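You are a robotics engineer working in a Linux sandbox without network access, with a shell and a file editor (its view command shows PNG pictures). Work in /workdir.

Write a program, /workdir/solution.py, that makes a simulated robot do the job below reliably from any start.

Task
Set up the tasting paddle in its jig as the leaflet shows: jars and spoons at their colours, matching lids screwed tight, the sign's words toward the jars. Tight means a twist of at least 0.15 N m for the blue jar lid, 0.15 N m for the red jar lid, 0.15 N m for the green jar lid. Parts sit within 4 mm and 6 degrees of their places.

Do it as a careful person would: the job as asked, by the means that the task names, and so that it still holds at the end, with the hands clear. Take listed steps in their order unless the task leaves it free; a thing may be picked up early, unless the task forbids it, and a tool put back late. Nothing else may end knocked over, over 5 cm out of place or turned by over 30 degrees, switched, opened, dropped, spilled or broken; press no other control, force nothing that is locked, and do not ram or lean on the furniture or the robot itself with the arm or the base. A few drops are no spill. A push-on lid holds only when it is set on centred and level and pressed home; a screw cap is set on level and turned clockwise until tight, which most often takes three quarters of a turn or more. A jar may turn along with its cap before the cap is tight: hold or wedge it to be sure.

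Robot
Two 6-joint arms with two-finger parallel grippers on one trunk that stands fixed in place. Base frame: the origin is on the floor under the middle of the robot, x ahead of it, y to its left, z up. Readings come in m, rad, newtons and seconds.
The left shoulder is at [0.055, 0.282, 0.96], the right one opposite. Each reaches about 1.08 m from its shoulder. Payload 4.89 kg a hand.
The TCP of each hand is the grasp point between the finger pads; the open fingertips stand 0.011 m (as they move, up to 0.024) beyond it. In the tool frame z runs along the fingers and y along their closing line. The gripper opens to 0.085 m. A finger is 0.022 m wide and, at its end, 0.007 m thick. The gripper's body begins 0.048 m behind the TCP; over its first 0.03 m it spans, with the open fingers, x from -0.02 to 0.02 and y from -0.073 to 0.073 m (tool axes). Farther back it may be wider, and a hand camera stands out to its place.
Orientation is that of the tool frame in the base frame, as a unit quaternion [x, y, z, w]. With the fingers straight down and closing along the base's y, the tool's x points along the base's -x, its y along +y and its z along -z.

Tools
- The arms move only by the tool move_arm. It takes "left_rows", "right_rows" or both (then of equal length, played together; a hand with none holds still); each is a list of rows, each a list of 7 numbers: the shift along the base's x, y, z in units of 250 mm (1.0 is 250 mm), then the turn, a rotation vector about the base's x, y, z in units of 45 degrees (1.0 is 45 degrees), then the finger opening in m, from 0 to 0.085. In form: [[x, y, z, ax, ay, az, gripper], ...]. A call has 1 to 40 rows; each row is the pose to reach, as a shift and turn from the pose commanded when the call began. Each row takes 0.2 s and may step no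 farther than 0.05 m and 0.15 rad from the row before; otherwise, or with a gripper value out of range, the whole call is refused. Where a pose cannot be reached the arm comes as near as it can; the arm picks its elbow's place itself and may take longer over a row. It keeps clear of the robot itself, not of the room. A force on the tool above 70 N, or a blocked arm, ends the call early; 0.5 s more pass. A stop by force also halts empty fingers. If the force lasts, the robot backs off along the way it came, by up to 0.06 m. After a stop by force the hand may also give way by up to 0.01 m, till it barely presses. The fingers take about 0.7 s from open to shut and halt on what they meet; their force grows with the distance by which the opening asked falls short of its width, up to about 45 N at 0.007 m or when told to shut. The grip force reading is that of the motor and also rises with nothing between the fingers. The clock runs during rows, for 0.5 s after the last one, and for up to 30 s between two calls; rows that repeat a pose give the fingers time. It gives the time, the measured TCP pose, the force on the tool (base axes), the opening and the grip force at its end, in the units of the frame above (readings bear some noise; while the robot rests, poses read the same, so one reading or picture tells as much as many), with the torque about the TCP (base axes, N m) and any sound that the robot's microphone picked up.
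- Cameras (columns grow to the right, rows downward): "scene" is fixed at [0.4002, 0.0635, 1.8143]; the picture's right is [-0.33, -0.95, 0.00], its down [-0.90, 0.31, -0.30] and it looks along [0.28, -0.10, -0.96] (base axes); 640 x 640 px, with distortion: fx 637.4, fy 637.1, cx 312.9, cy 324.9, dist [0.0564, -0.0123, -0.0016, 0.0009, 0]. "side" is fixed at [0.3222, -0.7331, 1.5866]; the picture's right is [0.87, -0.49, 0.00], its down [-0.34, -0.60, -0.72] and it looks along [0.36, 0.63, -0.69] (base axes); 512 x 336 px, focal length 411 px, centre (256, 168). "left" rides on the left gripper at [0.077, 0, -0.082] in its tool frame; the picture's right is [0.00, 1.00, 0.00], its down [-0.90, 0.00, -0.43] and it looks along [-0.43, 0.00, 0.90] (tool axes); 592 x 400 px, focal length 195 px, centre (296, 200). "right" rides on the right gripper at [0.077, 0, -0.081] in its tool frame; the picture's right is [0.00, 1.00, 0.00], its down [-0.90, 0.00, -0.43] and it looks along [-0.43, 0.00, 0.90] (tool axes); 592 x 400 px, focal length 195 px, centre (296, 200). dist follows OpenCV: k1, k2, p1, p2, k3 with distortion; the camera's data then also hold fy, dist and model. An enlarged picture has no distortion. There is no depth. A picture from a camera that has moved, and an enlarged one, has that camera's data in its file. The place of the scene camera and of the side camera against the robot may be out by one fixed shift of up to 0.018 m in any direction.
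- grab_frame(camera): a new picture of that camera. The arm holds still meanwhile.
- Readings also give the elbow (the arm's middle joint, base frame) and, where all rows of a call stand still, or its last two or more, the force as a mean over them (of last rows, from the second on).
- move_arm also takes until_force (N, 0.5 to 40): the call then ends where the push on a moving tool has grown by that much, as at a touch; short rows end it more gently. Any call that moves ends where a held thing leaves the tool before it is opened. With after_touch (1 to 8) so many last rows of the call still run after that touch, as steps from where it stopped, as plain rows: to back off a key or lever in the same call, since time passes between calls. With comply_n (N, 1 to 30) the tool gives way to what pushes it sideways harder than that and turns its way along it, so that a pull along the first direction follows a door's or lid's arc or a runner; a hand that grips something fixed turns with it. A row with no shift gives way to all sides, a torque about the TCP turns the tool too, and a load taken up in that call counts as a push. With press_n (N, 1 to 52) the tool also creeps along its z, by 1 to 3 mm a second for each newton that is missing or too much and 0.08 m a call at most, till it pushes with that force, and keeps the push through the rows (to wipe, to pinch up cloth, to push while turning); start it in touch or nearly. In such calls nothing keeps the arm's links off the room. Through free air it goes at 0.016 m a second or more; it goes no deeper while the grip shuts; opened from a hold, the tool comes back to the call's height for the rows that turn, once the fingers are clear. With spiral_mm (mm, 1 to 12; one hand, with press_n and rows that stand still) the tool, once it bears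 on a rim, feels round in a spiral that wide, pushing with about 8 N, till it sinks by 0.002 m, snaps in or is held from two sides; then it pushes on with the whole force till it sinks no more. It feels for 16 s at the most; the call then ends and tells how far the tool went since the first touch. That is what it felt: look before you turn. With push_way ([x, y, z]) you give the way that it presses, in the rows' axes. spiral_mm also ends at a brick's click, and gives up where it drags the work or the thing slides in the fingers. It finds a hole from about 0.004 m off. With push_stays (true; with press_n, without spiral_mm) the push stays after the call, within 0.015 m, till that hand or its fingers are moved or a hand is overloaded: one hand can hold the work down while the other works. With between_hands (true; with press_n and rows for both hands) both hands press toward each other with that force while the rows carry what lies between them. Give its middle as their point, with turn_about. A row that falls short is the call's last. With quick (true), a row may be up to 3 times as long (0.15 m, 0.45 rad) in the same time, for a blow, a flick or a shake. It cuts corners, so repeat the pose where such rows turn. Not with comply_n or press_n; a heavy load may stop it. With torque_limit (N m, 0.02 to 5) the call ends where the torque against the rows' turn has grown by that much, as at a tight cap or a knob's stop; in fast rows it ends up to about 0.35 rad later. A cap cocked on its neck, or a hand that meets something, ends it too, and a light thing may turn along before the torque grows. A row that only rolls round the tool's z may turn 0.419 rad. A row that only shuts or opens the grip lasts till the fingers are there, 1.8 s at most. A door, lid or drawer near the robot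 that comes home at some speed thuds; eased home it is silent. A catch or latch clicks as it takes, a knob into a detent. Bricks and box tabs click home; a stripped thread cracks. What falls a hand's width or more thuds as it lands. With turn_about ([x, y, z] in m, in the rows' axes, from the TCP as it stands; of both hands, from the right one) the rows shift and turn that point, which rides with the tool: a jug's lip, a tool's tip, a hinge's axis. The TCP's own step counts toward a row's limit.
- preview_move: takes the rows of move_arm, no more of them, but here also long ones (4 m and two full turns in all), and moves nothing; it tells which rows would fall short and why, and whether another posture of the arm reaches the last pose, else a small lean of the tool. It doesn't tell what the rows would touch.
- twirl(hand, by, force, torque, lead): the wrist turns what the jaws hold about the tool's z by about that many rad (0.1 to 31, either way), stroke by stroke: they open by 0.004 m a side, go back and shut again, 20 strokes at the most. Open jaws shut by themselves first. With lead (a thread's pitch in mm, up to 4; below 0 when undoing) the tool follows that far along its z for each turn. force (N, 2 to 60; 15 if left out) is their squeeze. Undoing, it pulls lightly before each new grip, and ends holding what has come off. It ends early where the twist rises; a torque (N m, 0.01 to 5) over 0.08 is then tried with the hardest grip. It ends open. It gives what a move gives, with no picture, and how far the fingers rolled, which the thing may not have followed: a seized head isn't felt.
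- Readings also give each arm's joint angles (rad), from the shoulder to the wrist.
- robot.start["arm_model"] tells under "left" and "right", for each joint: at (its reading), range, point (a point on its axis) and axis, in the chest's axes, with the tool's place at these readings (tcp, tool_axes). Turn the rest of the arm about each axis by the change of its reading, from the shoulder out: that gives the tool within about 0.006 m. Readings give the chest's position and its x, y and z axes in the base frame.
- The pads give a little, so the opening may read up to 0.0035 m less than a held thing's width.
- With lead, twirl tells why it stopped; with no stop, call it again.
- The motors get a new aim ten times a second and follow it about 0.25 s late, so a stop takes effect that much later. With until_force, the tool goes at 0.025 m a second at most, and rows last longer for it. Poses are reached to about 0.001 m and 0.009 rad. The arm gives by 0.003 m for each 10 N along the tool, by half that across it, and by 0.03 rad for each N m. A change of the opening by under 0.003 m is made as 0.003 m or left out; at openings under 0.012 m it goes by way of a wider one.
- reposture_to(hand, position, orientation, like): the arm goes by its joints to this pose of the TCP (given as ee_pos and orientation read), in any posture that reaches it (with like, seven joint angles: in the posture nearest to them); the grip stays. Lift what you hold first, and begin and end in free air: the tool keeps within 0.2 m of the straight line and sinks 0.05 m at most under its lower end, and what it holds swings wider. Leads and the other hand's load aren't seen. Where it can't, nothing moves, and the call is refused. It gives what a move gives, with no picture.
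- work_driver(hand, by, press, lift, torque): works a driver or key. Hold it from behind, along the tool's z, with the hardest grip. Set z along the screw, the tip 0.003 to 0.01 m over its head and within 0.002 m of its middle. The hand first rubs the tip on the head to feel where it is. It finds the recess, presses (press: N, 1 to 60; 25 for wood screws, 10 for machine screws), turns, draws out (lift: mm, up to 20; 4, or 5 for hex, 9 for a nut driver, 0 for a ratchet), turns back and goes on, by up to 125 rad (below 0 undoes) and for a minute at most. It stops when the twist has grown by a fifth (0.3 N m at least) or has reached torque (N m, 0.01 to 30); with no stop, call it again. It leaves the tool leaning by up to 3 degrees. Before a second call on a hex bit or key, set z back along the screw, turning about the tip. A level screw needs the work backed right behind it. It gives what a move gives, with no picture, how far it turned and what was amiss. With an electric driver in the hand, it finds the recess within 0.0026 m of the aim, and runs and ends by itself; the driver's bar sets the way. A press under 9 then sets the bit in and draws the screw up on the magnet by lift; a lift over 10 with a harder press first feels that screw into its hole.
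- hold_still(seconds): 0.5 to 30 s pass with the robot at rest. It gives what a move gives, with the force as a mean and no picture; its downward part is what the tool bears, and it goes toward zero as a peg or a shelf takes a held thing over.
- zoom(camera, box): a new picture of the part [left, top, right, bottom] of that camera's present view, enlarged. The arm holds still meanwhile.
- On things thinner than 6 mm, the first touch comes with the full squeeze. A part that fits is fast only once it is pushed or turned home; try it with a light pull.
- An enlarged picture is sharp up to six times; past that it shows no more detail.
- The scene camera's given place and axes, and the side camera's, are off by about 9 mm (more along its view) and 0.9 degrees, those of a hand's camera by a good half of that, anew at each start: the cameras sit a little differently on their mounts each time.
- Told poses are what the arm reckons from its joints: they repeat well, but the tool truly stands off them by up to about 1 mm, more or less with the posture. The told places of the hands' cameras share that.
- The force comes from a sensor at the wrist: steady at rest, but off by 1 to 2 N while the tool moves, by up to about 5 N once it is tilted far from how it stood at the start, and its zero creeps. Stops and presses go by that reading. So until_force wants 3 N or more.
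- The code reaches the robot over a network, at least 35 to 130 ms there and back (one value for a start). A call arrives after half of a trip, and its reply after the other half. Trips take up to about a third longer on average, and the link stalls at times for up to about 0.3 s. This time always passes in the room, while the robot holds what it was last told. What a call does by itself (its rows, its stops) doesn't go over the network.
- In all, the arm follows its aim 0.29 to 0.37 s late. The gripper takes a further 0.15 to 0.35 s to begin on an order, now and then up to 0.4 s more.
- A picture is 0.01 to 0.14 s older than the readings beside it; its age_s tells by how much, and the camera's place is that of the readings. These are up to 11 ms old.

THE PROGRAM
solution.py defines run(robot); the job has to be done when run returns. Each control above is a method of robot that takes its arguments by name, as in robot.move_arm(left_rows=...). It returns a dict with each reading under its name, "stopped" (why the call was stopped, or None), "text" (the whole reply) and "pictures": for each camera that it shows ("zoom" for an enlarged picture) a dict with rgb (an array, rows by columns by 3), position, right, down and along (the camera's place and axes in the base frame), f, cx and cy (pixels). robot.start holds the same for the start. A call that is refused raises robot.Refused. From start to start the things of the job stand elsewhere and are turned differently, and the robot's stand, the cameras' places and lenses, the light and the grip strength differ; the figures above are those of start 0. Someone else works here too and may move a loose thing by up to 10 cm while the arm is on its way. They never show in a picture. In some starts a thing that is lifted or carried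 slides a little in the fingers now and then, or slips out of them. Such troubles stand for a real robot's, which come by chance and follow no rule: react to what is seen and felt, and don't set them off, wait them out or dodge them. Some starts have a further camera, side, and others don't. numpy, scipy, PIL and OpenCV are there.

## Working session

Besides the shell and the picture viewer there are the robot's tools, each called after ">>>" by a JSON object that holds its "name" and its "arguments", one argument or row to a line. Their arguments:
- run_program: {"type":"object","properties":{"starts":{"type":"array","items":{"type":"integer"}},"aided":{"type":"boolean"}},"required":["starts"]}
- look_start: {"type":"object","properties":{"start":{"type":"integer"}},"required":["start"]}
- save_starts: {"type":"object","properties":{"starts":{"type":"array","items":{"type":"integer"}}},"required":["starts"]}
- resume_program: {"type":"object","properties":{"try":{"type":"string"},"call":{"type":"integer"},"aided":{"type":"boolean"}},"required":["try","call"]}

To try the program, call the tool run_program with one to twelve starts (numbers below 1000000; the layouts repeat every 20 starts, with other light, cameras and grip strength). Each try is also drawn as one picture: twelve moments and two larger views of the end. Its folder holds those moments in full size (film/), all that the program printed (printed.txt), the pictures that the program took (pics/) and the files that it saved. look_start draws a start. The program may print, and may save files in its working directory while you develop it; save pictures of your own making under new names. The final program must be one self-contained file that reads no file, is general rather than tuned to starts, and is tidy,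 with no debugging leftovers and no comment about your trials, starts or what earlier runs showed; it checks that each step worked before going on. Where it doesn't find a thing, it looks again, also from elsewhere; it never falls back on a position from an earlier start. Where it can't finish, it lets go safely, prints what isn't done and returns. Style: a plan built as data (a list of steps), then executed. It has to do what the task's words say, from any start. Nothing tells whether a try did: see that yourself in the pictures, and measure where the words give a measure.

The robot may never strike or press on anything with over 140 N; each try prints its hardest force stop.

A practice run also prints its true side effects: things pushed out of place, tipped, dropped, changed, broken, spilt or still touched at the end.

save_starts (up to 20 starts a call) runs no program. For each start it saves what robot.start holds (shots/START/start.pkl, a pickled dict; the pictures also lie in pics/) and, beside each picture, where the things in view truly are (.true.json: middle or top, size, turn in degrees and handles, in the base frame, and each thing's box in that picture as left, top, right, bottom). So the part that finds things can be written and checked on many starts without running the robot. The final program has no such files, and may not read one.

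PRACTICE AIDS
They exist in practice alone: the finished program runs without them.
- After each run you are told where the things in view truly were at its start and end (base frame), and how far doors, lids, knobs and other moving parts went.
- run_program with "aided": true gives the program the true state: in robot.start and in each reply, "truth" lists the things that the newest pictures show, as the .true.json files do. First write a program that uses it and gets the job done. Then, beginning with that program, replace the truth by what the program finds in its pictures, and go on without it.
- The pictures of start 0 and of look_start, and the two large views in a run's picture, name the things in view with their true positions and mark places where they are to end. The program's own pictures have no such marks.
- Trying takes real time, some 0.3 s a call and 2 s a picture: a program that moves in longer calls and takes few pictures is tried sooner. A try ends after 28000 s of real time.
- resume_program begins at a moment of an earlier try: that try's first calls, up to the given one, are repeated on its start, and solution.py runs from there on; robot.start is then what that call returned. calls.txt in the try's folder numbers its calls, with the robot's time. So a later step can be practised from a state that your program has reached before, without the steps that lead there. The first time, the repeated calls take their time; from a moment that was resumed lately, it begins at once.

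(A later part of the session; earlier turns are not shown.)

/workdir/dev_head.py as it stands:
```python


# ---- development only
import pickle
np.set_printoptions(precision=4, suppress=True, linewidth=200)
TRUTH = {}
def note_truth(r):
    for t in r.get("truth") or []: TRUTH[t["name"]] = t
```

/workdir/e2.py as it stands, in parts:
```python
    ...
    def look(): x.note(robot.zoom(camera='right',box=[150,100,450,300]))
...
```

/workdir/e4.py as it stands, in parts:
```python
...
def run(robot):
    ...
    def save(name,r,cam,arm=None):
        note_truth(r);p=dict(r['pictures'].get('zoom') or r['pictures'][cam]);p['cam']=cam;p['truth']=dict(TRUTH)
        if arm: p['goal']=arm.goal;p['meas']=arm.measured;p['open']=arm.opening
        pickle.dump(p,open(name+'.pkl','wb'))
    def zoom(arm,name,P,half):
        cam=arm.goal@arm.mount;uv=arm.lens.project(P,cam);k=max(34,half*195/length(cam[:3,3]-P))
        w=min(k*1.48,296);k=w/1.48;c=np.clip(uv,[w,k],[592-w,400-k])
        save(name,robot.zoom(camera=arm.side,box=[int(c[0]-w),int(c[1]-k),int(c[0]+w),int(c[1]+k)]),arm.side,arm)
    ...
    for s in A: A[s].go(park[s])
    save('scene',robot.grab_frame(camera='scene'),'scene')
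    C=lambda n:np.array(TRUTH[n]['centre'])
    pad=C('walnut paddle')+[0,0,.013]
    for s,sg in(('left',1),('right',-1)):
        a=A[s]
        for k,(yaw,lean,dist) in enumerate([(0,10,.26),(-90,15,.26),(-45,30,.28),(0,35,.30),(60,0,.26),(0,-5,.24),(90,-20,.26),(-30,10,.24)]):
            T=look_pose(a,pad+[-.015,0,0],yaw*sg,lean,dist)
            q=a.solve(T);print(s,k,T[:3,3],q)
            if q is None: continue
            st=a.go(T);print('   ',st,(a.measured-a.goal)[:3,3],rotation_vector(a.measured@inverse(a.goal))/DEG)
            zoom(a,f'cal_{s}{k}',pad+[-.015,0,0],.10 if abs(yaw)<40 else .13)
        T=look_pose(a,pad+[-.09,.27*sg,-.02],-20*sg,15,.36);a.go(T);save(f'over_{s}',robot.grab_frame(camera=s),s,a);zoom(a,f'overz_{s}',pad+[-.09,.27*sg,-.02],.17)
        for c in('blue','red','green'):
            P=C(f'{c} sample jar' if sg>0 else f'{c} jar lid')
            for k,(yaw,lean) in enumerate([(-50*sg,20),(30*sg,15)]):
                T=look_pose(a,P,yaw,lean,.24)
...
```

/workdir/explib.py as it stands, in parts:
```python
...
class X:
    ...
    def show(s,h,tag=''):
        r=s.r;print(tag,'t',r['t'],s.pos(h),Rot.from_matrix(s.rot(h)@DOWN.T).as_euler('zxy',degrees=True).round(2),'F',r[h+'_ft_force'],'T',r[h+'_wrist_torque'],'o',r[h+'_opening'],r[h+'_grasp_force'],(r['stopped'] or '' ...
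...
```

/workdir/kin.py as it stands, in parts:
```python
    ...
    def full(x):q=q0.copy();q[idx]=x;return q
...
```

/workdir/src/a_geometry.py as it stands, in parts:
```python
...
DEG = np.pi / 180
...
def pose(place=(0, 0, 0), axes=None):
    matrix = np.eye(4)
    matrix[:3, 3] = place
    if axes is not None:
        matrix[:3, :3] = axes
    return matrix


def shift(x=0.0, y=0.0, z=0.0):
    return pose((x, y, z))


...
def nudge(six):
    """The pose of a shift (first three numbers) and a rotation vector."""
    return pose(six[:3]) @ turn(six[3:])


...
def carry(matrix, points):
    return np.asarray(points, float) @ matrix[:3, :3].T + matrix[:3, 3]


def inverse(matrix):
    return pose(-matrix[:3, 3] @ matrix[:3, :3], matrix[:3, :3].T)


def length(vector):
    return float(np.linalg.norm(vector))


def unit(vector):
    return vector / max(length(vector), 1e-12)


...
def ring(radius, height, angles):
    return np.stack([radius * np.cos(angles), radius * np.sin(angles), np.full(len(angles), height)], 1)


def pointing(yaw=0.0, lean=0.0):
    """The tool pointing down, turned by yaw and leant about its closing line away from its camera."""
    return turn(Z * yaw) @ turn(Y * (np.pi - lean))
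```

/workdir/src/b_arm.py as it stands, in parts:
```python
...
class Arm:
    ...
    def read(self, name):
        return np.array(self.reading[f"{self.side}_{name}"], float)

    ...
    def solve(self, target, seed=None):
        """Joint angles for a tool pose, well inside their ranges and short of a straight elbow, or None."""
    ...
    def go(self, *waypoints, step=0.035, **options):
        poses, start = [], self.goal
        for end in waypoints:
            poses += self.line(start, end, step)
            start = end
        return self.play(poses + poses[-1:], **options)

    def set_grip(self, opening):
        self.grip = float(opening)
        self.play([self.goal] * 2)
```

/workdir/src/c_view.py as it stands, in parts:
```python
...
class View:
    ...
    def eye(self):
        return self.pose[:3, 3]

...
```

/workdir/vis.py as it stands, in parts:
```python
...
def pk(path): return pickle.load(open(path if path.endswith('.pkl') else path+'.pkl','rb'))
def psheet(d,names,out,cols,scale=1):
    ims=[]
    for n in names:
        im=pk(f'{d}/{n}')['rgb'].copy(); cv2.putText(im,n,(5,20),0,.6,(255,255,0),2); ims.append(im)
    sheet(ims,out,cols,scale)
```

>>> {"name": "run_program", "arguments": {
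  "starts": [0,2,7],
  "aided": true
}}

```text
start 0: the program ran to its end; ended at 147 s after 65 calls; force stops 0; side effects: none; picture: runs/008_start0/film.png
truly, at the start (base frame, m): blue sample jar middle [0.776, 0.119, 0.773], turned -9.0 degrees; blue tasting spoon middle [0.863, -0.395, 0.798], turned -90.0 degrees; red sample jar middle [0.698, 0.276, 0.773], turned 3.0 degrees; red tasting spoon middle [0.863, -0.275, 0.798], turned -90.0 degrees; green sample jar middle [0.605, 0.158, 0.769], turned 115.0 degrees; green tasting spoon middle [0.863, -0.335, 0.798], turned -90.0 degrees; tasting sign middle [0.883, 0.185, 0.8], turned -90.0 degrees; blue jar lid middle [0.626, -0.222, 0.755], turned -86.0 degrees; red jar lid middle [0.667, -0.386, 0.755], turned 18.0 degrees; green jar lid middle [0.745, -0.268, 0.755], turned -4.0 degrees; walnut paddle middle [0.81, -0.075, 0.761], turned -90.0 degrees; tasting board middle [0.775, -0.075, 0.752], turned -90.0 degrees
truly, at the end (base frame, m): blue sample jar middle [0.776, 0.119, 0.773], turned -9.0 degrees; blue tasting spoon middle [0.863, -0.395, 0.798], turned -90.0 degrees; red sample jar middle [0.698, 0.276, 0.773], turned 3.0 degrees; red tasting spoon middle [0.863, -0.275, 0.798], turned -90.0 degrees; green sample jar middle [0.605, 0.158, 0.769], turned 115.0 degrees; green tasting spoon middle [0.863, -0.335, 0.798], turned -90.0 degrees; tasting sign middle [0.883, 0.185, 0.8], turned -90.0 degrees; blue jar lid middle [0.626, -0.222, 0.755], turned -86.0 degrees; red jar lid middle [0.667, -0.386, 0.755], turned 18.0 degrees; green jar lid middle [0.745, -0.268, 0.755], turned -4.0 degrees
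left 0 [ 0.7782 -0.075   0.9436] [0.4713 0.9249 0.     0.7727 1.8534 1.6497 0.465 ]
    None [-0.0003 -0.0002  0.    ] [0.   0.13 0.  ]
left 1 [ 0.795  -0.0434  0.9415] [ 0.3384  0.919   0.      0.7837  1.7914  1.3243 -1.2219]
    None [-0.      0.0002  0.0002] [0.1372 0.0909 0.0697]
left 2 [ 0.733  -0.0129  0.942 ] [ 0.3363  0.6133  0.      1.4998  2.5927  1.352  -0.3956]
    None [ 0.0001 -0.0002  0.0001] [-0.0611  0.1785  0.0525]
left 3 [ 0.6778 -0.0749  0.9468] [0.606  0.6431 0.     1.4785 2.6437 1.9036 0.5161]
    None [ 0.0006  0.0004 -0.0002] [-0.1841  0.0869 -0.1782]
left 4 [ 0.8014 -0.0638  0.9439] [0.4263 1.137  0.     0.3134 1.4504 1.5708 1.4733]
    None [-0.      0.0002 -0.    ] [0.0992 0.0573 0.0015]
left 5 [ 0.8258 -0.075   0.9224] None
left 6 [ 0.795  -0.0048  0.9293] [0.2695 0.85   0.     0.9619 1.9085 1.2348 1.8565]
    None [-0.0004  0.0001  0.    ] [-0.1098  0.0376 -0.2534]
left 7 [ 0.7875 -0.0707  0.9253] [ 0.4358  0.9282  0.      0.8182  1.9202  1.5556 -0.0867]
    None [-0.      0.0005  0.0005] [-0.0719 -0.0795 -0.0278]
right 0 [ 0.7791 -0.0752  0.9447] [0.2939 0.7042 0.     1.1722 2.0436 1.6211 0.2897]
    None [-0.0004  0.0002 -0.0003] [-0.0942  0.13   -0.2384]
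right 1 [ 0.7952 -0.1057  0.9426] [ 0.1563  0.7405  0.      1.0924  1.8748  1.3124 -1.4092]
    None [-0.0001  0.0001  0.0002] [-0.1267  0.1015 -0.1501]
right 2 [ 0.7335 -0.1369  0.9433] [ 0.1063  0.4744  0.      1.712   2.6086  1.2514 -0.6101]
    None [-0.0002  0.0006 -0.0006] [ 0.1034  0.0762 -0.0638]
right 3 [ 0.6782 -0.0752  0.9481] [0.3947 0.4592 0.     1.8003 2.8334 1.7932 0.3289]
    None [-0.0002  0.     -0.0002] [-0.0345 -0.1662  0.1093]
right 4 [ 0.8018 -0.0872  0.9448] [0.2562 0.8329 0.     0.8897 1.7225 1.5708 1.3035]
    None [0.0003 0.0006 0.0003] [ 0.0992 -0.0573 -0.1006]
right 5 [ 0.827  -0.0752  0.9232] [0.256  1.003  0.     0.6087 1.5272 1.5487 0.2552]
    None [-0.0006  0.      0.0002] [ 0.      0.0438 -0.    ]
right 6 [ 0.7948 -0.1465  0.9298] [0.0765 0.7094 0.     1.1946 1.9318 1.2228 1.6522]
    None [0.0002 0.     0.    ] [ 0.1098 -0.0938  0.0657]
right 7 [ 0.7884 -0.0791  0.9264] [ 0.2564  0.7258  0.      1.1833  2.0775  1.525  -0.2633]
    None [-0.0002 -0.      0.0002] [ 0.1397  0.1853 -0.2074]
[]

start 2: the program crashed; ended at 7 s after 3 calls; force stops 0; side effects: none; picture: runs/008_start2/film.png
truly, at the start (base frame, m): blue sample jar middle [0.723, 0.343, 0.773], turned -42.0 degrees; blue tasting spoon middle [0.863, -0.195, 0.798], turned -90.0 degrees; red sample jar middle [0.847, 0.407, 0.773], turned -178.0 degrees; red tasting spoon middle [0.863, -0.075, 0.798], turned -90.0 degrees; green sample jar middle [0.586, 0.368, 0.762], turned 88.0 degrees; green tasting spoon middle [0.863, -0.135, 0.798], turned -90.0 degrees; tasting sign middle [0.883, 0.385, 0.8], turned -90.0 degrees; blue jar lid middle [0.685, 0.002, 0.755], turned 178.0 degrees; red jar lid middle [0.791, -0.192, 0.755], turned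 -43.0 degrees; green jar lid middle [0.703, -0.079, 0.755], turned -2.0 degrees
truly, at the end (base frame, m): blue sample jar middle [0.723, 0.343, 0.773], turned -42.0 degrees; blue tasting spoon middle [0.863, -0.195, 0.798], turned -90.0 degrees; red sample jar middle [0.847, 0.407, 0.773], turned -178.0 degrees; red tasting spoon middle [0.863, -0.075, 0.798], turned -90.0 degrees; green sample jar middle [0.586, 0.368, 0.762], turned 88.0 degrees; green tasting spoon middle [0.863, -0.135, 0.798], turned -90.0 degrees; tasting sign middle [0.883, 0.385, 0.8], turned -90.0 degrees; blue jar lid middle [0.685, 0.002, 0.755], turned 178.0 degrees; red jar lid middle [0.791, -0.192, 0.755], turned -43.0 degrees; green jar lid middle [0.703, -0.079, 0.755], turned -2.0 degrees; orange t-shirt middle [0.765, -0.578, 0.768], its own corners (two of the hem, then the upper outer ends) [[0.767, -0.534, 0.742], [0.755, -0.604, 0.741], [0.831, -0.555, 0.751], [0.795, -0.504, 0.741]], the middle of its top edge [0.799, -0.522, 0.754], 19% lying open
Traceback (most recent call last):
  File "solution.py", line 238, in run
    pad=C('walnut paddle')+[0,0,.013]
        ~^^^^^^^^^^^^^^^^^
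  File "solution.py", line 237, in <lambda>
    C=lambda n:np.array(TRUTH[n]['centre'])
                        ~~~~~^^^
KeyError: 'walnut paddle'

start 7: the program ran to its end; ended at 143 s after 61 calls; force stops 0; side effects: none; picture: runs/008_start7/film.png
truly, at the start (base frame, m): blue sample jar middle [0.792, 0.261, 0.773], turned -174.0 degrees; blue tasting spoon middle [0.913, -0.295, 0.798], turned -90.0 degrees; red sample jar middle [0.79, 0.406, 0.769], turned 4.0 degrees; red tasting spoon middle [0.913, -0.175, 0.798], turned -90.0 degrees; green sample jar middle [0.7, 0.249, 0.773], turned 0.0 degrees; green tasting spoon middle [0.913, -0.235, 0.798], turned -90.0 degrees; tasting sign middle [0.933, 0.285, 0.8], turned -90.0 degrees; blue jar lid middle [0.673, -0.194, 0.755], turned 0.0 degrees; red jar lid middle [0.837, -0.318, 0.755], turned -155.0 degrees; green jar lid middle [0.835, -0.201, 0.755], turned -143.0 degrees; tasting board middle [0.825, 0.025, 0.752], turned -90.0 degrees; walnut paddle middle [0.86, 0.025, 0.761], turned -90.0 degrees
truly, at the end (base frame, m): blue sample jar middle [0.792, 0.261, 0.773], turned -174.0 degrees; blue tasting spoon middle [0.913, -0.295, 0.798], turned -90.0 degrees; red sample jar middle [0.79, 0.406, 0.769], turned 4.0 degrees; red tasting spoon middle [0.913, -0.175, 0.798], turned -90.0 degrees; green sample jar middle [0.7, 0.249, 0.773], turned 0.0 degrees; green tasting spoon middle [0.913, -0.235, 0.798], turned -90.0 degrees; tasting sign middle [0.933, 0.285, 0.8], turned -90.0 degrees; blue jar lid middle [0.673, -0.194, 0.755], turned 0.0 degrees; red jar lid middle [0.837, -0.318, 0.755], turned -155.0 degrees; green jar lid middle [0.835, -0.201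, 0.755], turned -143.0 degrees
left 0 [0.8281 0.0239 0.9436] [0.3367 0.891  0.     0.8376 1.8935 1.6283 0.332 ]
    None [ 0.0002  0.0001 -0.    ] [ 0.1242  0.13   -0.1042]
left 1 [0.8439 0.0566 0.9415] [ 0.2061  0.9253  0.      0.7625  1.7429  1.3148 -1.3578]
    None [-0.0001 -0.0002  0.0001] [-0.1143  0.0212  0.1607]
left 2 [0.7821 0.0863 0.942 ] [ 0.1744  0.607   0.      1.4996  2.5486  1.28   -0.5454]
    None [ 0.0004 -0.0003 -0.0002] [ 0.0248  0.2307 -0.2058]
left 3 [0.7277 0.0238 0.9467] [0.4388 0.5958 0.     1.5716 2.7324 1.817  0.367 ]
    None [-0.0006 -0.0003  0.0001] [ 0.2531 -0.1662 -0.0404]
left 4 [0.8524 0.0355 0.944 ] [0.299  1.1057 0.     0.3748 1.4806 1.5708 1.3462]
    None [ 0.0003 -0.0005 -0.0003] [ 0.0993  0.0573 -0.2544]
left 5 [0.8758 0.0239 0.9225] None
left 6 [0.8461 0.0952 0.9293] [0.1351 0.8806 0.     0.8922 1.8219 1.225  1.7144]
    None [-0.     -0.0003  0.0004] [0.2094 0.0939 0.0657]
left 7 [0.8369 0.0284 0.9254] [ 0.3015  0.9046  0.      0.8608  1.9358  1.5326 -0.2188]
    None [ 0.0005  0.0002 -0.0001] [-0.059   0.0455  0.2196]
right 0 [0.8291 0.0252 0.9451] [0.3913 0.9774 0.     0.6708 1.8098 1.6372 0.3861]
    None [-0.0006 -0.0001 -0.0002] [-0.1042  0.0158 -0.1242]
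right 1 [ 0.8448 -0.0057  0.943 ] [ 0.2646  1.0026  0.      0.6162  1.6888  1.3184 -1.2972]
    None [-0.0002  0.0004 -0.    ] [-0.0569 -0.1711  0.0591]
right 2 [ 0.7831 -0.0367  0.9437] [ 0.2451  0.6516  0.      1.4222  2.5336  1.3108 -0.479 ]
    None [-0.     -0.     -0.0002] [-0.0149 -0.0049  0.0534]
right 3 [0.7281 0.0252 0.9485] [0.5041 0.6523 0.     1.4635 2.6658 1.8516 0.4245]
    None [-0.0007  0.      0.0002] [0.1093 0.0869 0.0345]
right 4 [0.8522 0.0129 0.9452] None
right 5 [0.8771 0.0252 0.9236] None
right 6 [ 0.8452 -0.0468  0.9301] [0.1933 0.9271 0.     0.8088 1.8058 1.2285 1.7763]
    None [-0.0002  0.0007  0.    ] [ 0.0441  0.1878 -0.1315]
right 7 [0.8382 0.0213 0.9268] [ 0.3574  0.9857  0.      0.7044  1.8623  1.5422 -0.1636]
    None [-0.      0.0003 -0.0005] [ 0.1822 -0.05    0.0375]
[]
```

```bash
cd /workdir
sed -i "s/pad=C('walnut paddle')+\[0,0,.013\]/pad=C('tasting sign')+[-.073,-.26,0];pad[2]=.774/; s/;print(s,k,T\[:3,3\],q)//; s/;print('   ',st.*//; /print(list(a.reading/d" e4.py
cat >> e4.py <<'E'
    if abs(pad[1]-.125)<.001 and abs(pad[0]-.81)<.001:
        l,r=A['left'],A['right']
        r.go(shift(.55,-.15,1.0)@pointing(-90*DEG,-60*DEG)@np.eye(4)) if False else None
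        l.go(shift(.55,.25,1.0)@pointing())
        r.go(shift(.55,-.1,1.02)@pointing(90*DEG,55*DEG))
        for g in (.085,.046,.006):
            l.set_grip(g)
            for yaw in (0,-90):
                l.go(shift(.55,.25,1.0)@pointing(yaw*DEG))
                zoom(r,f'hand_{int(g*1000)}_{yaw}',np.array([.55,.25,1.08]),.13)
E
cat src/a_geometry.py src/b_arm.py src/c_view.py dev_head.py e4.py > solution.py
```

```text
(no output)
```

>>> {"name": "run_program", "arguments": {
  "starts": [2,4,12,19],
  "aided": true
}}

```text
start 2: the program ran to its end; ended at 183 s after 80 calls; force stops 0; side effects: none; picture: runs/009_start2/film.png
truly, at the start (base frame, m): blue sample jar middle [0.723, 0.343, 0.773], turned -42.0 degrees; blue tasting spoon middle [0.863, -0.195, 0.798], turned -90.0 degrees; red sample jar middle [0.847, 0.407, 0.773], turned -178.0 degrees; red tasting spoon middle [0.863, -0.075, 0.798], turned -90.0 degrees; green sample jar middle [0.586, 0.368, 0.762], turned 88.0 degrees; green tasting spoon middle [0.863, -0.135, 0.798], turned -90.0 degrees; tasting sign middle [0.883, 0.385, 0.8], turned -90.0 degrees; blue jar lid middle [0.685, 0.002, 0.755], turned 178.0 degrees; red jar lid middle [0.791, -0.192, 0.755], turned -43.0 degrees; green jar lid middle [0.703, -0.079, 0.755], turned -2.0 degrees
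truly, at the end (base frame, m): blue sample jar middle [0.723, 0.343, 0.773], turned -42.0 degrees; blue tasting spoon middle [0.863, -0.195, 0.798], turned -90.0 degrees; red sample jar middle [0.847, 0.407, 0.773], turned -178.0 degrees; red tasting spoon middle [0.863, -0.075, 0.798], turned -90.0 degrees; green sample jar middle [0.586, 0.368, 0.762], turned 88.0 degrees; green tasting spoon middle [0.863, -0.135, 0.798], turned -90.0 degrees; tasting sign middle [0.883, 0.385, 0.8], turned -90.0 degrees; blue jar lid middle [0.685, 0.002, 0.755], turned 178.0 degrees; red jar lid middle [0.791, -0.192, 0.755], turned -43.0 degrees; green jar lid middle [0.703, -0.079, 0.755], turned -2.0 degrees; tasting board middle [0.775, 0.125, 0.752], turned -90.0 degrees; walnut paddle middle [0.81, 0.125, 0.761], turned -90.0 degrees

start 4: the program ran to its end; ended at 153 s after 67 calls; force stops 0; side effects: none; picture: runs/009_start4/film.png
truly, at the start (base frame, m): blue sample jar middle [0.61, 0.3, 0.773], turned 129.0 degrees; blue tasting spoon middle [0.763, -0.245, 0.798], turned -90.0 degrees; red sample jar middle [0.693, 0.404, 0.773], turned -122.0 degrees; red tasting spoon middle [0.763, -0.125, 0.798], turned -90.0 degrees; green sample jar middle [0.513, 0.258, 0.77], turned 34.0 degrees; green tasting spoon middle [0.763, -0.185, 0.798], turned -90.0 degrees; tasting sign middle [0.783, 0.335, 0.8], turned -90.0 degrees; blue jar lid middle [0.563, -0.094, 0.755], turned -180.0 degrees; red jar lid middle [0.624, -0.281, 0.755], turned -16.0 degrees; green jar lid middle [0.629, -0.155, 0.755], turned 10.0 degrees; walnut paddle middle [0.71, 0.075, 0.761], turned -90.0 degrees; tasting board middle [0.675, 0.075, 0.752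], turned -90.0 degrees
truly, at the end (base frame, m): blue sample jar middle [0.61, 0.3, 0.773], turned 129.0 degrees; blue tasting spoon middle [0.763, -0.245, 0.798], turned -90.0 degrees; red sample jar middle [0.693, 0.404, 0.773], turned -122.0 degrees; red tasting spoon middle [0.763, -0.125, 0.798], turned -90.0 degrees; green sample jar middle [0.513, 0.258, 0.77], turned 34.0 degrees; green tasting spoon middle [0.763, -0.185, 0.798], turned -90.0 degrees; tasting sign middle [0.783, 0.335, 0.8], turned -90.0 degrees; blue jar lid middle [0.563, -0.094, 0.755], turned -180.0 degrees; red jar lid middle [0.624, -0.281, 0.755], turned -16.0 degrees; green jar lid middle [0.629, -0.155, 0.755], turned 10.0 degrees; orange t-shirt middle [0.665, -0.628, 0.768], its own corners (two of the hem, then the upper outer ends) [[0.667, -0.584, 0.742], [0.655, -0.654, 0.741], [0.731, -0.605, 0.751], [0.695, -0.554, 0.741]], the middle of its top edge [0.699, -0.572, 0.754], 19% lying open

start 12: the program ran to its end; ended at 145 s after 65 calls; force stops 0; side effects: none; picture: runs/009_start12/film.png
truly, at the start (base frame, m): blue sample jar middle [0.705, 0.335, 0.773], turned -90.0 degrees; blue tasting spoon middle [0.813, -0.195, 0.798], turned -90.0 degrees; red sample jar middle [0.68, 0.456, 0.773], turned 114.0 degrees; red tasting spoon middle [0.813, -0.075, 0.798], turned -90.0 degrees; green sample jar middle [0.556, 0.351, 0.769], turned -132.0 degrees; green tasting spoon middle [0.813, -0.135, 0.798], turned -90.0 degrees; tasting sign middle [0.833, 0.385, 0.8], turned -90.0 degrees; blue jar lid middle [0.619, -0.039, 0.755], turned 149.0 degrees; red jar lid middle [0.732, -0.188, 0.755], turned 5.0 degrees; green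 jar lid middle [0.696, -0.086, 0.755], turned -91.0 degrees; tasting board middle [0.725, 0.125, 0.752], turned -90.0 degrees; walnut paddle middle [0.76, 0.125, 0.761], turned -90.0 degrees
truly, at the end (base frame, m): blue sample jar middle [0.705, 0.335, 0.773], turned -90.0 degrees; blue tasting spoon middle [0.813, -0.195, 0.798], turned -90.0 degrees; red sample jar middle [0.68, 0.456, 0.773], turned 114.0 degrees; red tasting spoon middle [0.813, -0.075, 0.798], turned -90.0 degrees; green sample jar middle [0.556, 0.351, 0.769], turned -132.0 degrees; green tasting spoon middle [0.813, -0.135, 0.798], turned -90.0 degrees; tasting sign middle [0.833, 0.385, 0.8], turned -90.0 degrees; blue jar lid middle [0.619, -0.039, 0.755], turned 149.0 degrees; red jar lid middle [0.732, -0.188, 0.755], turned 5.0 degrees; green jar lid middle [0.696, -0.086, 0.755], turned -91.0 degrees; orange t-shirt middle [0.715, -0.578, 0.768], its own corners (two of the hem, then the upper outer ends) [[0.717, -0.534, 0.742], [0.705, -0.604, 0.741], [0.781, -0.555, 0.751], [0.745, -0.504, 0.741]], the middle of its top edge [0.749, -0.522, 0.754], 19% lying open

start 19: the program ran to its end; ended at 153 s after 67 calls; force stops 0; side effects: none; picture: runs/009_start19/film.png
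truly, at the start (base frame, m): blue sample jar middle [0.587, 0.298, 0.773], turned -21.0 degrees; blue tasting spoon middle [0.763, -0.195, 0.798], turned -90.0 degrees; red sample jar middle [0.652, 0.495, 0.771], turned -124.0 degrees; red tasting spoon middle [0.763, -0.075, 0.798], turned -90.0 degrees; green sample jar middle [0.501, 0.361, 0.765], turned 159.0 degrees; green tasting spoon middle [0.763, -0.135, 0.798], turned -90.0 degrees; tasting sign middle [0.783, 0.385, 0.8], turned -90.0 degrees; blue jar lid middle [0.523, -0.047, 0.755], turned -126.0 degrees; red jar lid middle [0.655, -0.175, 0.755], turned -90.0 degrees; green jar lid middle [0.66, -0.069, 0.755], turned 163.0 degrees; walnut paddle middle [0.71, 0.125, 0.761], turned -90.0 degrees; tasting board middle [0.675, 0.125, 0.752], turned -90.0 degrees
truly, at the end (base frame, m): blue sample jar middle [0.587, 0.298, 0.773], turned -21.0 degrees; blue tasting spoon middle [0.763, -0.195, 0.798], turned -90.0 degrees; red sample jar middle [0.652, 0.495, 0.771], turned -124.0 degrees; red tasting spoon middle [0.763, -0.075, 0.798], turned -90.0 degrees; green sample jar middle [0.501, 0.361, 0.765], turned 159.0 degrees; green tasting spoon middle [0.763, -0.135, 0.798], turned -90.0 degrees; tasting sign middle [0.783, 0.385, 0.8], turned -90.0 degrees; blue jar lid middle [0.523, -0.047, 0.755], turned -126.0 degrees; red jar lid middle [0.655, -0.175, 0.755], turned -90.0 degrees; green jar lid middle [0.66, -0.069, 0.755], turned 163.0 degrees; orange t-shirt middle [0.665, -0.578, 0.768], its own corners (two of the hem, then the upper outer ends) [[0.667, -0.534, 0.742], [0.655, -0.604, 0.741], [0.731, -0.555, 0.751], [0.695, -0.504, 0.741]], the middle of its top edge [0.699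, -0.522, 0.754], 19% lying open
```

```bash
cd /workdir; python3 -c "
from vis import *
psheet('runs/009_start2','hand_85_0 hand_46_0 hand_6_0 hand_85_-90 hand_46_-90 hand_6_-90 cal_left0 cal_left1 cal_left3 overz_left jar_green0 jar_green1'.split(),'tmp/a.png',3,0.9)"
```

```text
(no output)
```

View /workdir/tmp/a.png

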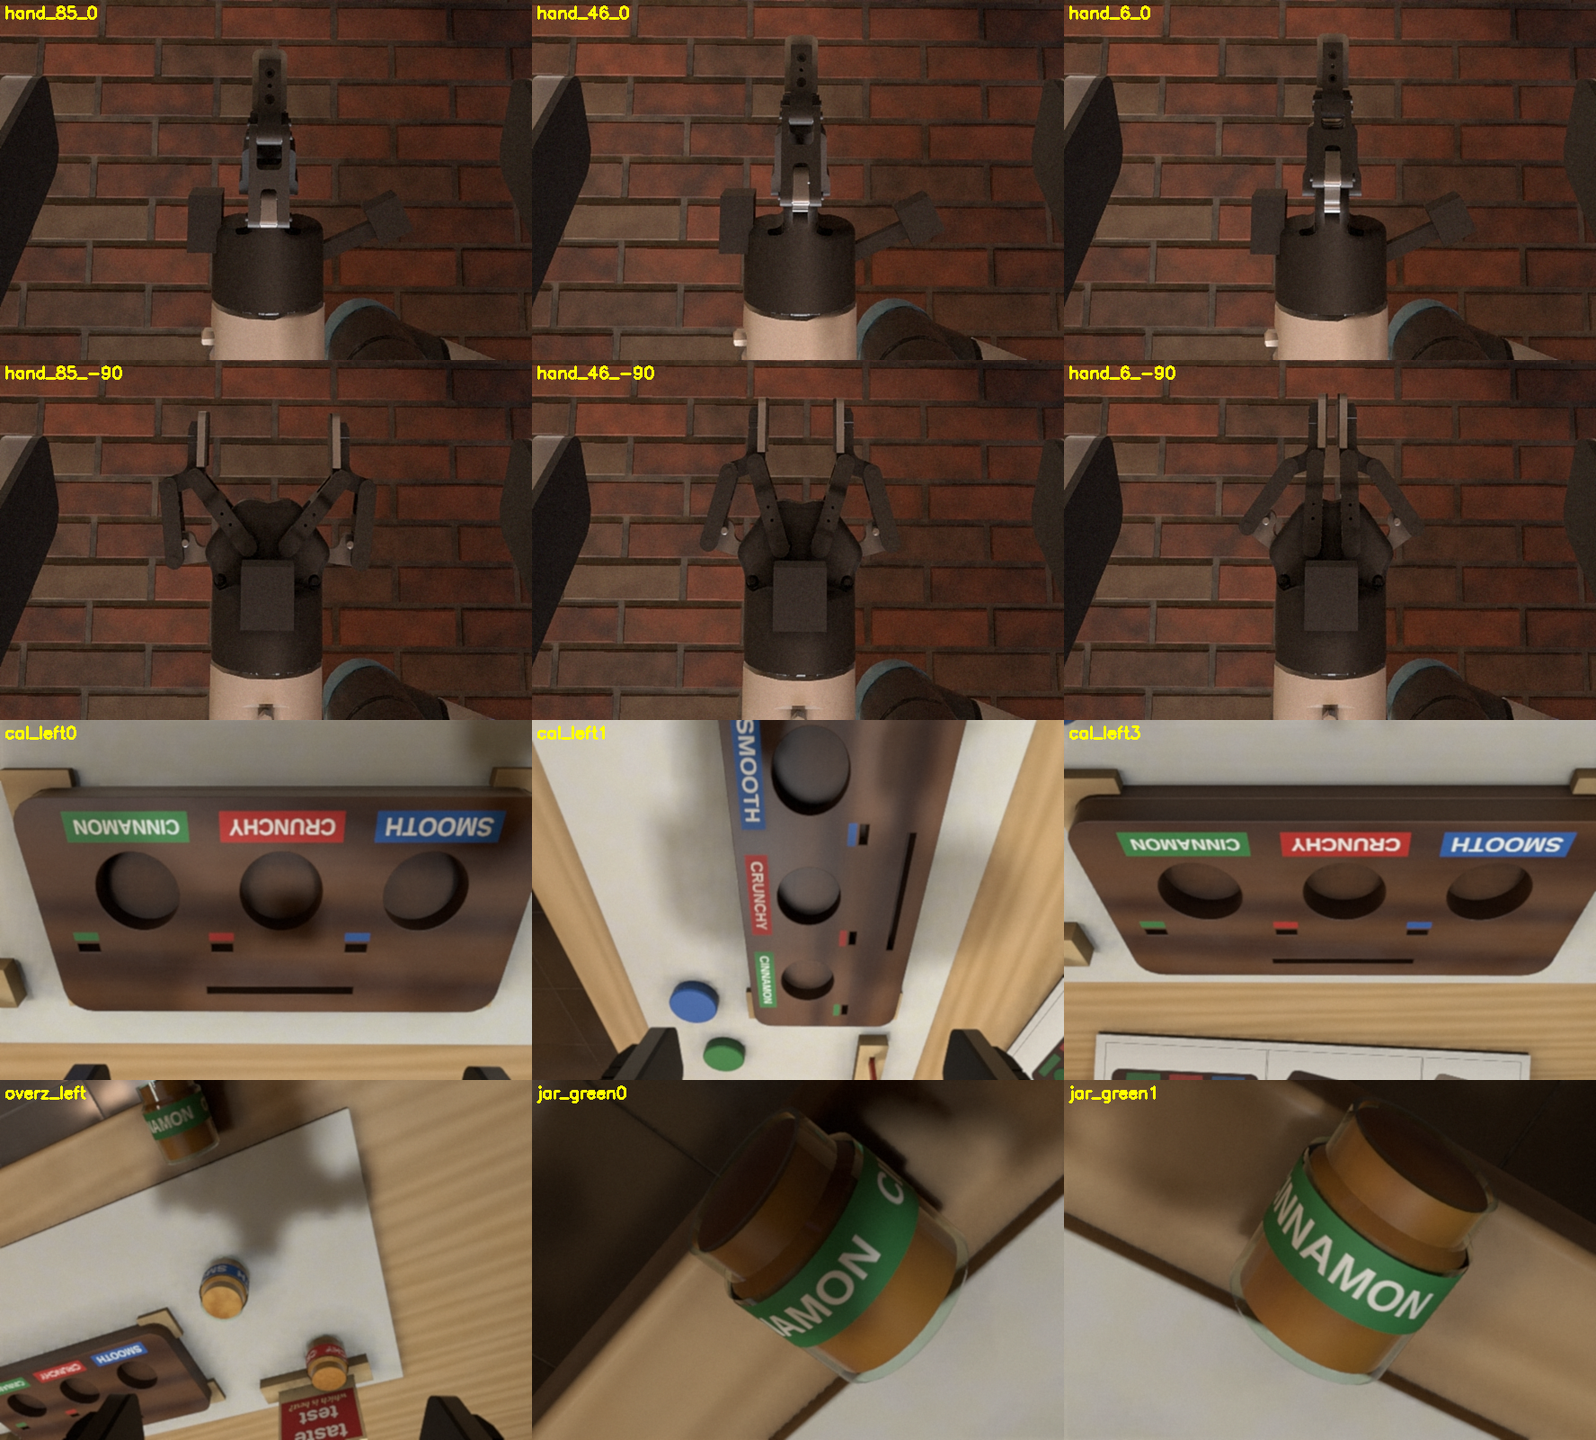

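```bash
cd /workdir
cat > src/c_view.py <<'E'


# ---------------------------------------------------------------- the hand's shape, in the tool's frame

def fingertip(opening):
    """How far the fingertips stand beyond the TCP."""
    return float(np.sqrt(0.057 ** 2 - (opening / 2 - 0.0062) ** 2) - 0.033)


def slab(half_x, corners):
    return np.array([(x, y, z) for x in (-half_x, half_x) for y, z in corners])


def box(xs, ys, zs):
    return np.array([(x, y, z) for x in xs for y in ys for z in zs])


def finger_pieces(opening):
    """Convex pieces of the fingers and the palm, each as its corners."""
    face, tip = opening / 2, fingertip(opening)
    elbow = 0.064 + 0.012 * opening / 0.085
    half = [slab(0.011, [(face, tip), (face + 0.007, tip), (face + 0.0135, tip - 0.006),
                         (face + 0.0135, tip - 0.04), (face, tip - 0.04)]),
            slab(0.0195, [(face, tip - 0.04), (face + 0.031, tip - 0.044), (elbow, tip - 0.09),
                          (elbow, -0.095), (0.004, -0.095)])]
    return half + [piece * [1, -1, 1] for piece in half] + [box((-0.02, 0.02), (-0.03, 0.03), (-0.048, -0.095))]


def hand_points(opening):
    """Points on the edges of the fingers, the gripper's body and its fittings."""
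    round_ = np.arange(8) * 45 * DEG
    pieces = finger_pieces(opening) + [box((0.064, 0.1), (-0.018, 0.018), (-0.078, -0.112)),
                                       box((0.03, 0.07), (-0.008, 0.008), (-0.1, -0.125)),
                                       box((-0.062, -0.035), (-0.02, 0.02), (-0.073, -0.12))]
    points = [ring(0.041, -depth, round_) for depth in np.arange(0.08, 0.2, 0.02)]
    for piece in pieces:
        first, second = np.triu_indices(len(piece), 1)
        points += [piece] + [piece[first] * t + piece[second] * (1 - t) for t in (1 / 3, 2 / 3)]
    return np.vstack(points)


# ---------------------------------------------------------------- pictures

class View:
    """A picture with its camera's pose and lens, and maps of how well each pixel shows a colour."""

    def __init__(self, picture, mount_error=None):
        self.rgb = picture["rgb"]
        self.size = np.array(self.rgb.shape[1::-1])
        axes = np.stack([picture[name] for name in ("right", "down", "along")], 1)
        self.told = pose(picture["position"], Rotation.from_matrix(axes).as_matrix())
        self.pose = self.told if mount_error is None else self.told @ mount_error
        self.focal = np.array([picture["f"], picture.get("fy") or picture["f"]], float)
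        self.centre = np.array([picture["cx"], picture["cy"]], float) - 0.5
        self.dist = picture.get("dist")
        self.open_sight = np.ones(self.rgb.shape[:2], np.float32)
        self.maps = {}

    @property
    def eye(self):
        return self.pose[:3, 3]

    def pixels(self, local):
        """Where points given in the camera's frame show."""
        flat = local[..., :2] / np.maximum(local[..., 2:], 1e-3)
        if self.dist is not None:
            k1, k2, p1, p2, k3 = self.dist
            x, y = np.moveaxis(np.clip(flat, -1.5, 1.5), -1, 0)
            r2 = x * x + y * y
            radial = 1 + r2 * (k1 + r2 * (k2 + r2 * k3))
            flat = np.stack([x * radial + 2 * p1 * x * y + p2 * (r2 + 2 * x * x),
                             y * radial + p1 * (r2 + 2 * y * y) + 2 * p2 * x * y], -1)
        return flat * self.focal + self.centre

    def project(self, points):
        return self.pixels(carry(inverse(self.pose), points))

    def rays(self, pixels):
        """The directions, in the base frame, in which pixels look."""
        wanted = np.asarray(pixels, float)
        local = np.concatenate([(wanted - self.centre) / self.focal, np.ones(wanted.shape[:-1] + (1,))], -1)
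        for _ in range(4):
            local[..., :2] += (wanted - self.pixels(local)) / self.focal
        return local @ self.pose[:3, :3].T

    def on_level(self, pixels, height):
        rays = self.rays(pixels)
        return self.eye + rays * ((height - self.eye[2]) / np.minimum(rays[..., 2:], -1e-3))

    def hide(self, corners):
        """Mark what lies behind a convex body as unseen."""
        local = carry(inverse(self.pose), corners)
        local[:, 2] = np.maximum(local[:, 2], 0.01)
        hull = cv2.convexHull(np.clip(self.pixels(local), -20000, 20000).astype(np.int32))
        cv2.fillConvexPoly(self.open_sight, hull, 0.0)

    def map(self, name):
        """Maps built from ratios of the colour channels, so that shadows leave them nearly alone."""
        if not self.maps:
            red, green, blue = cv2.split(np.log(cv2.GaussianBlur(self.rgb.astype(np.float32), (0, 0), 0.8) + 8))
            self.maps = {"blue": np.minimum(blue - red, 2 * (blue - green)),
                         "green": np.minimum(green - red, 2 * (green - blue)),
                         "red": red - green - np.maximum(green - blue, 0),
                         "amber": np.minimum(green - blue, 2 * (red - green)),
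                         "dark": -(red + green + blue) / 3}
        return self.maps[name]

    def sample(self, image, pixels, outside=0.0):
        flat = np.asarray(pixels, np.float32).reshape(-1, 2)
        padded = np.resize(flat, (len(flat) // 512 + 1, 512, 2))
        values = cv2.remap(image, padded, None, cv2.INTER_LINEAR, borderMode=cv2.BORDER_CONSTANT, borderValue=outside)
        return values.ravel()[:len(flat)].reshape(np.shape(pixels)[:-1])

    def sees(self, pixels):
        return self.sample(self.open_sight, pixels) > 0.99


class Outline:
    """Points along a thing's edges, with the edge's direction, the way out, and the map that drops there."""

    def __init__(self):
        self.parts = []

    def add(self, channel, points, along, outward):
        points = np.asarray(points, float).reshape(-1, 3)
        self.parts.append((np.full(len(points), channel, "U6"), points,
                           np.broadcast_to(along, points.shape), np.broadcast_to(outward, points.shape)))

    def segment(self, channel, start, end, outward, spacing=0.003):
        start, end = np.array(start, float), np.array(end, float)
        count = max(2, round(length(end - start) / spacing))
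        self.add(channel, start + np.outer((np.arange(count) + 1) / (count + 1), end - start), unit(end - start), outward)

    def rectangle(self, channel, middle, half_a, half_b):
        for along, out in ((half_a, half_b), (half_a, -half_b), (half_b, half_a), (half_b, -half_a)):
            self.segment(channel, middle + out - along, middle + out + along, unit(out))

    def arc(self, channel, radius, height, angles, outward):
        """outward: the radial and the axial part of the way out."""
        radial = ring(1, 0, angles)
        self.add(channel, ring(radius, height, angles), np.cross(Z, radial), outward[0] * radial + outward[1] * Z)

    def arrays(self):
        return [np.concatenate(column) for column in zip(*self.parts)]


def match_edges(view, outline, placed, reach):
    """For each outline point in sight, the edge found within reach (m) across it."""
    channels, points, along, outward = outline.arrays()
    local = carry(placed, points)
    spots = view.pixels(local)
    tangents, ways_out = (view.pixels(local + 1e-4 * way @ placed[:3, :3].T) - spots for way in (along, outward))
    normals = tangents[:, ::-1] * [1, -1] / np.maximum(np.linalg.norm(tangents, axis=1, keepdims=True), 1e-9)
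    normals *= np.where(np.sum(normals * ways_out, 1) < 0, -1, 1)[:, None]
    scales = np.maximum(local[:, 2], 0.02) / view.focal[0]
    span = max(3.0, reach / np.median(scales))
    steps = np.arange(-int(span) - 2, int(span) + 3)
    lines = spots[:, None] + steps[:, None] * normals[:, None]
    profiles = np.zeros(lines.shape[:2])
    for channel in set(channels):
        profiles[channels == channel] = view.sample(view.map(channel), lines[channels == channel])
    seen = view.sees(lines)
    drops = (profiles[:, :-4] + profiles[:, 1:-3] - profiles[:, 3:-1] - profiles[:, 4:]) / 2
    drops *= seen[:, :-4] & seen[:, 4:]
    steps = steps[2:-2]
    best = np.clip(np.argmax(np.minimum(drops, 0.3 + 0.3 * drops) * np.exp(-(steps / span) ** 2), 1), 1, len(steps) - 2)
    before, peak, after = (drops[np.arange(len(best)), best + k] for k in (-1, 0, 1))
    offsets = steps[best] + np.clip((after - before) / np.maximum(2 * (2 * peak - before - after), 1e-6), -1, 1)
    keep = seen[:, len(steps) // 2:len(steps) // 2 + 5].all(1) & (local[:, 2] > 0.02)
    return {"points": points[keep], "targets": (spots + offsets[:, None] * normals)[keep], "normals": normals[keep],
            "scales": scales[keep], "weights": np.clip((peak[keep] - 0.04) / 0.12, 0, 1)}


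def fit_edges(views, outline_for, placing, spreads, reaches):
    """Fit a model's edges to pictures.

    placing(numbers) gives the model's pose in each view's camera frame, and spreads how far each number may
    be from zero. Gives the numbers, and the share of the edge points in sight that met an edge, for each view.
    """
    spreads = np.array(spreads, float)
    numbers = np.zeros(len(spreads))
    shares = [0.0] * len(views)
    for reach in reaches:
        matches = [match_edges(view, outline_for(inverse(placed)[:3, 3]), placed, reach)
                   for view, placed in zip(views, placing(numbers))]

        def misses(trial):
            return [np.sum((view.pixels(carry(placed, m["points"])) - m["targets"]) * m["normals"], 1) * m["scales"]
                    for view, placed, m in zip(views, placing(trial), matches)]

        trust = np.concatenate([m["weights"] for m in matches])
        for limit in (1.2 * reach, 0.7 * reach, 0.5 * reach):
            now = np.concatenate(misses(numbers))
            slopes = np.stack([(np.concatenate(misses(numbers + 1e-6 * e)) - now) / 1e-6 for e in np.eye(len(numbers))], 1)
            weights = trust * np.clip(1 - (now / limit) ** 2, 0, 1) ** 2 / (0.7 * reach) ** 2
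            numbers -= np.linalg.solve(slopes.T @ (slopes * weights[:, None]) + np.diag(spreads ** -2),
                                       slopes.T @ (weights * now) + numbers / spreads ** 2)
        shares = [np.sum((np.abs(miss) < np.maximum(0.0005, m["scales"])) & (m["weights"] > 0.25)) / max(len(miss), 8)
                  for miss, m in zip(misses(numbers), matches)]
    return numbers, shares
E
cat > dv.py <<'E'
import glob,pickle,os,sys
from PIL import Image
exec(''.join(open(f).read() for f in sorted(glob.glob('/workdir/src/*.py'))))
np.set_printoptions(precision=4,suppress=True,linewidth=200)
from vis import sheet,pk
def draw(view,outline,T,col=(255,255,0),im=None,r=1):
    im=view.rgb.copy() if im is None else im
    ch,p,a,o=outline.arrays()
    for u in view.project(carry(T,p)):
        if abs(u).max()<3000: cv2.circle(im,(int(round(u[0]*8)),int(round(u[1]*8))),r*8,col if view.sees(u) else (255,0,255),-1,cv2.LINE_AA,3)
    return im
def rectv(view,T,xs,ys,res):
    A,B=np.meshgrid(np.arange(xs[1],xs[0],-res)-res/2,np.arange(ys[1],ys[0],-res)-res/2,indexing='ij')
    uv=view.project(carry(T,np.stack([A,B,0*A],-1))).astype(np.float32)
    return cv2.remap(view.rgb,uv,None,cv2.INTER_CUBIC),view.sees(uv)
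DS=['008_start0','008_start7','009_start2','009_start4','009_start12','009_start19']
E
cat > t1.py <<'E'
from dv import *
def paddle_outline(eye):
    o=Outline()
    for c,y in (('blue',.078),('red',0),('green',-.078)):
        o.rectangle(c,np.array([-.0525,y,0]),X*.0075,Y*.031)
        o.rectangle(c,np.array([.0105,y-.034,0]),X*.0025,Y*.007)
    o.rectangle('dark',np.array([.048,0,0]),X*.003,Y*.0455)
    return o
acc=0;cnt=0
for d in DS:
  for s in('left','right'):
    ps=[pk(f) for f in sorted(glob.glob(f'runs/{d}/cal_{s}*.pkl'))]
    P0=pose(np.array(ps[0]['truth']['tasting sign']['centre'])*[1,1,0]+[-.073,-.26,.774])
    res=[]
    for mode in ('cam','goal'):
        vs=[View(p) for p in ps]
        if mode=='goal':
            m=inverse(ps[0]['goal'])@vs[0].told
            for v,p in zip(vs,ps): v.told=p['goal']@m
        def placing(n): return [inverse(v.told@nudge(n[:6]))@P0@nudge(np.r_[n[6:9],0,0,n[9]]) for v in vs]
        n,sh=fit_edges(vs,paddle_outline,placing,[.006]*3+[.012]*3+[.01]*3+[.02],[.012,.008,.006,.004,.003,.002,.0015,.0015])
        Pw=P0@nudge(np.r_[n[6:9],0,0,n[9]]);dev=[]
        for v in vs:
            v.pose=v.told@nudge(n[:6])
            k,s1=fit_edges([v],paddle_outline,lambda k:[inverse(v.pose)@Pw@nudge(k)],[.003]*3+[.003]*3,[.002,.001,.001]);dev.append(k[:3])
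            if mode=='cam':
                im,ok=rectv(v,Pw@nudge(k),(-.075,.075),(-.145,.145),.0002);acc=acc+im*ok[...,None].astype(float);cnt=cnt+ok
        print(d,s,mode,(n[:3]*1e3).round(1),(n[3:6]/DEG).round(2),'pad',(n[6:9]*1e3).round(2),round(n[9]/DEG,2),np.mean(sh).round(2),'dev',(np.std(dev,0)*1e3).round(2))
A=(acc/np.maximum(cnt,1)[...,None]).astype(np.uint8);np.save('tmp/avg.npy',A);Image.fromarray(A).save('tmp/a.png')
E
time python3 t1.py
```

```text
008_start0 left cam [ 0.3  0.4 -8.1] [-0.11  0.08  0.16] pad [ 1.49 -0.33  0.69] -0.19 0.7 dev [0.43 0.53 1.25]
008_start0 left goal [ 0.7  2.  -8.8] [0.16 0.05 0.3 ] pad [ 1.13 -0.24 -0.08] -0.46 0.63 dev [0.73 0.85 1.37]
008_start0 right cam [ 2.6  0.4 -5.2] [0.2  0.41 0.22] pad [-0.31 -0.85 -1.25] -0.01 0.84 dev [0.57 0.22 0.79]
008_start0 right goal [ 3.  -0.5 -4.4] [-0.29  0.53 -0.19] pad [ 0.57 -0.62 -1.01] 0.25 0.73 dev [0.62 0.59 1.23]
008_start7 left cam [ 2.  -1.6  8.1] [-0.13 -0.07  0.17] pad [1.56 1.55 1.45] -0.12 0.84 dev [0.58 0.63 0.87]
008_start7 left goal [ 2.7 -2.1  8.5] [-0.14 -0.59  0.6 ] pad [1.36 0.25 0.68] -0.91 0.71 dev [0.47 0.72 1.11]
008_start7 right cam [ 2.2 -6.4 -7.6] [ 0.23 -0.54 -0.01] pad [-0.67 -0.43 -1.02] 0.27 0.73 dev [0.38 0.59 1.11]
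008_start7 right goal [ 0.3 -3.7 -9.2] [ 0.49  0.01 -0.09] pad [-0.16 -0.95 -0.01] 0.52 0.69 dev [0.53 0.65 0.77]
009_start2 left cam [-5.   4.  -1.7] [-0.34 -0.21  0.06] pad [1.75 0.53 1.19] -0.19 0.7 dev [0.5  0.63 1.15]
009_start2 left goal [-5.2  5.2 -3.3] [-0.06 -0.36  0.07] pad [ 0.86 -0.58  0.19] -0.45 0.65 dev [0.89 0.93 1.38]
009_start2 right cam [ -0.4   2.7 -10.9] [ 0.66 -0.24 -0.54] pad [-0.53 -0.71  0.56] 0.01 0.75 dev [0.53 0.61 1.28]
009_start2 right goal [ -1.6   4.2 -10.8] [ 0.82  0.18 -0.5 ] pad [-0.19 -0.42  0.84] 0.04 0.73 dev [0.54 0.49 0.78]
009_start4 left cam [-3.7 -4.7 -2.5] [-0.08 -0.35  0.16] pad [-0.24  0.07  0.35] -0.44 0.69 dev [0.45 0.58 1.26]
009_start4 left goal [-3.7 -2.7 -3. ] [ 0.14 -0.31  0.09] pad [0.7  0.26 0.07] -0.19 0.69 dev [0.49 0.61 1.06]
009_start4 right cam [-3.   4.2 -5.3] [ 0.38  0.03 -0.13] pad [ 1.7  -0.07  1.32] -0.09 0.8 dev [0.86 0.63 1.26]
009_start4 right goal [-3.8  5.8 -4.5] [ 0.62  0.35 -0.54] pad [1.4  1.35 0.67] 0.13 0.7 dev [0.8  0.28 0.72]
009_start12 left cam [-3.  -1.1 -1.5] [-0.19 -0.1   0.15] pad [ 2.57 -0.72  1.44] -0.24 0.72 dev [0.64 0.55 1.26]
009_start12 left goal [-0.5 -1.8 -2.8] [-0.41 -0.51  0.14] pad [1.38 0.06 1.82] -0.27 0.63 dev [0.74 0.75 1.44]
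009_start12 right cam [ -1.8   1.1 -10.2] [ 0.13 -0.55 -0.02] pad [0.69 0.49 0.47] 0.27 0.82 dev [0.65 0.52 1.09]
009_start12 right goal [-2.5  0.9 -9. ] [ 0.06 -0.52 -0.61] pad [ 1.15  0.62 -0.53] 0.54 0.72 dev [0.64 0.59 0.81]
009_start19 left cam [ 2.5 -1.2 -1.9] [-0.29  1.03  0.58] pad [ 1.56 -0.89  1.31] -0.35 0.71 dev [0.63 0.47 0.84]
009_start19 left goal [ 5.9 -1.3 -2.2] [-0.3   0.51  0.85] pad [ 1.29 -0.13  0.76] -0.72 0.63 dev [0.85 0.35 1.  ]
009_start19 right cam [ 0.5 -1.7  2.2] [-0.29 -0.34 -0.44] pad [1.57 0.32 0.9 ] -0.07 0.75 dev [0.63 0.62 1.17]
009_start19 right goal [-1. -2.  3.] [-0.42 -0.14 -0.73] pad [1.58 0.02 0.96] 0.37 0.67 dev [0.7  0.55 1.1 ]
real	1m25.309s
user	0m36.367s
sys	0m50.860s
```

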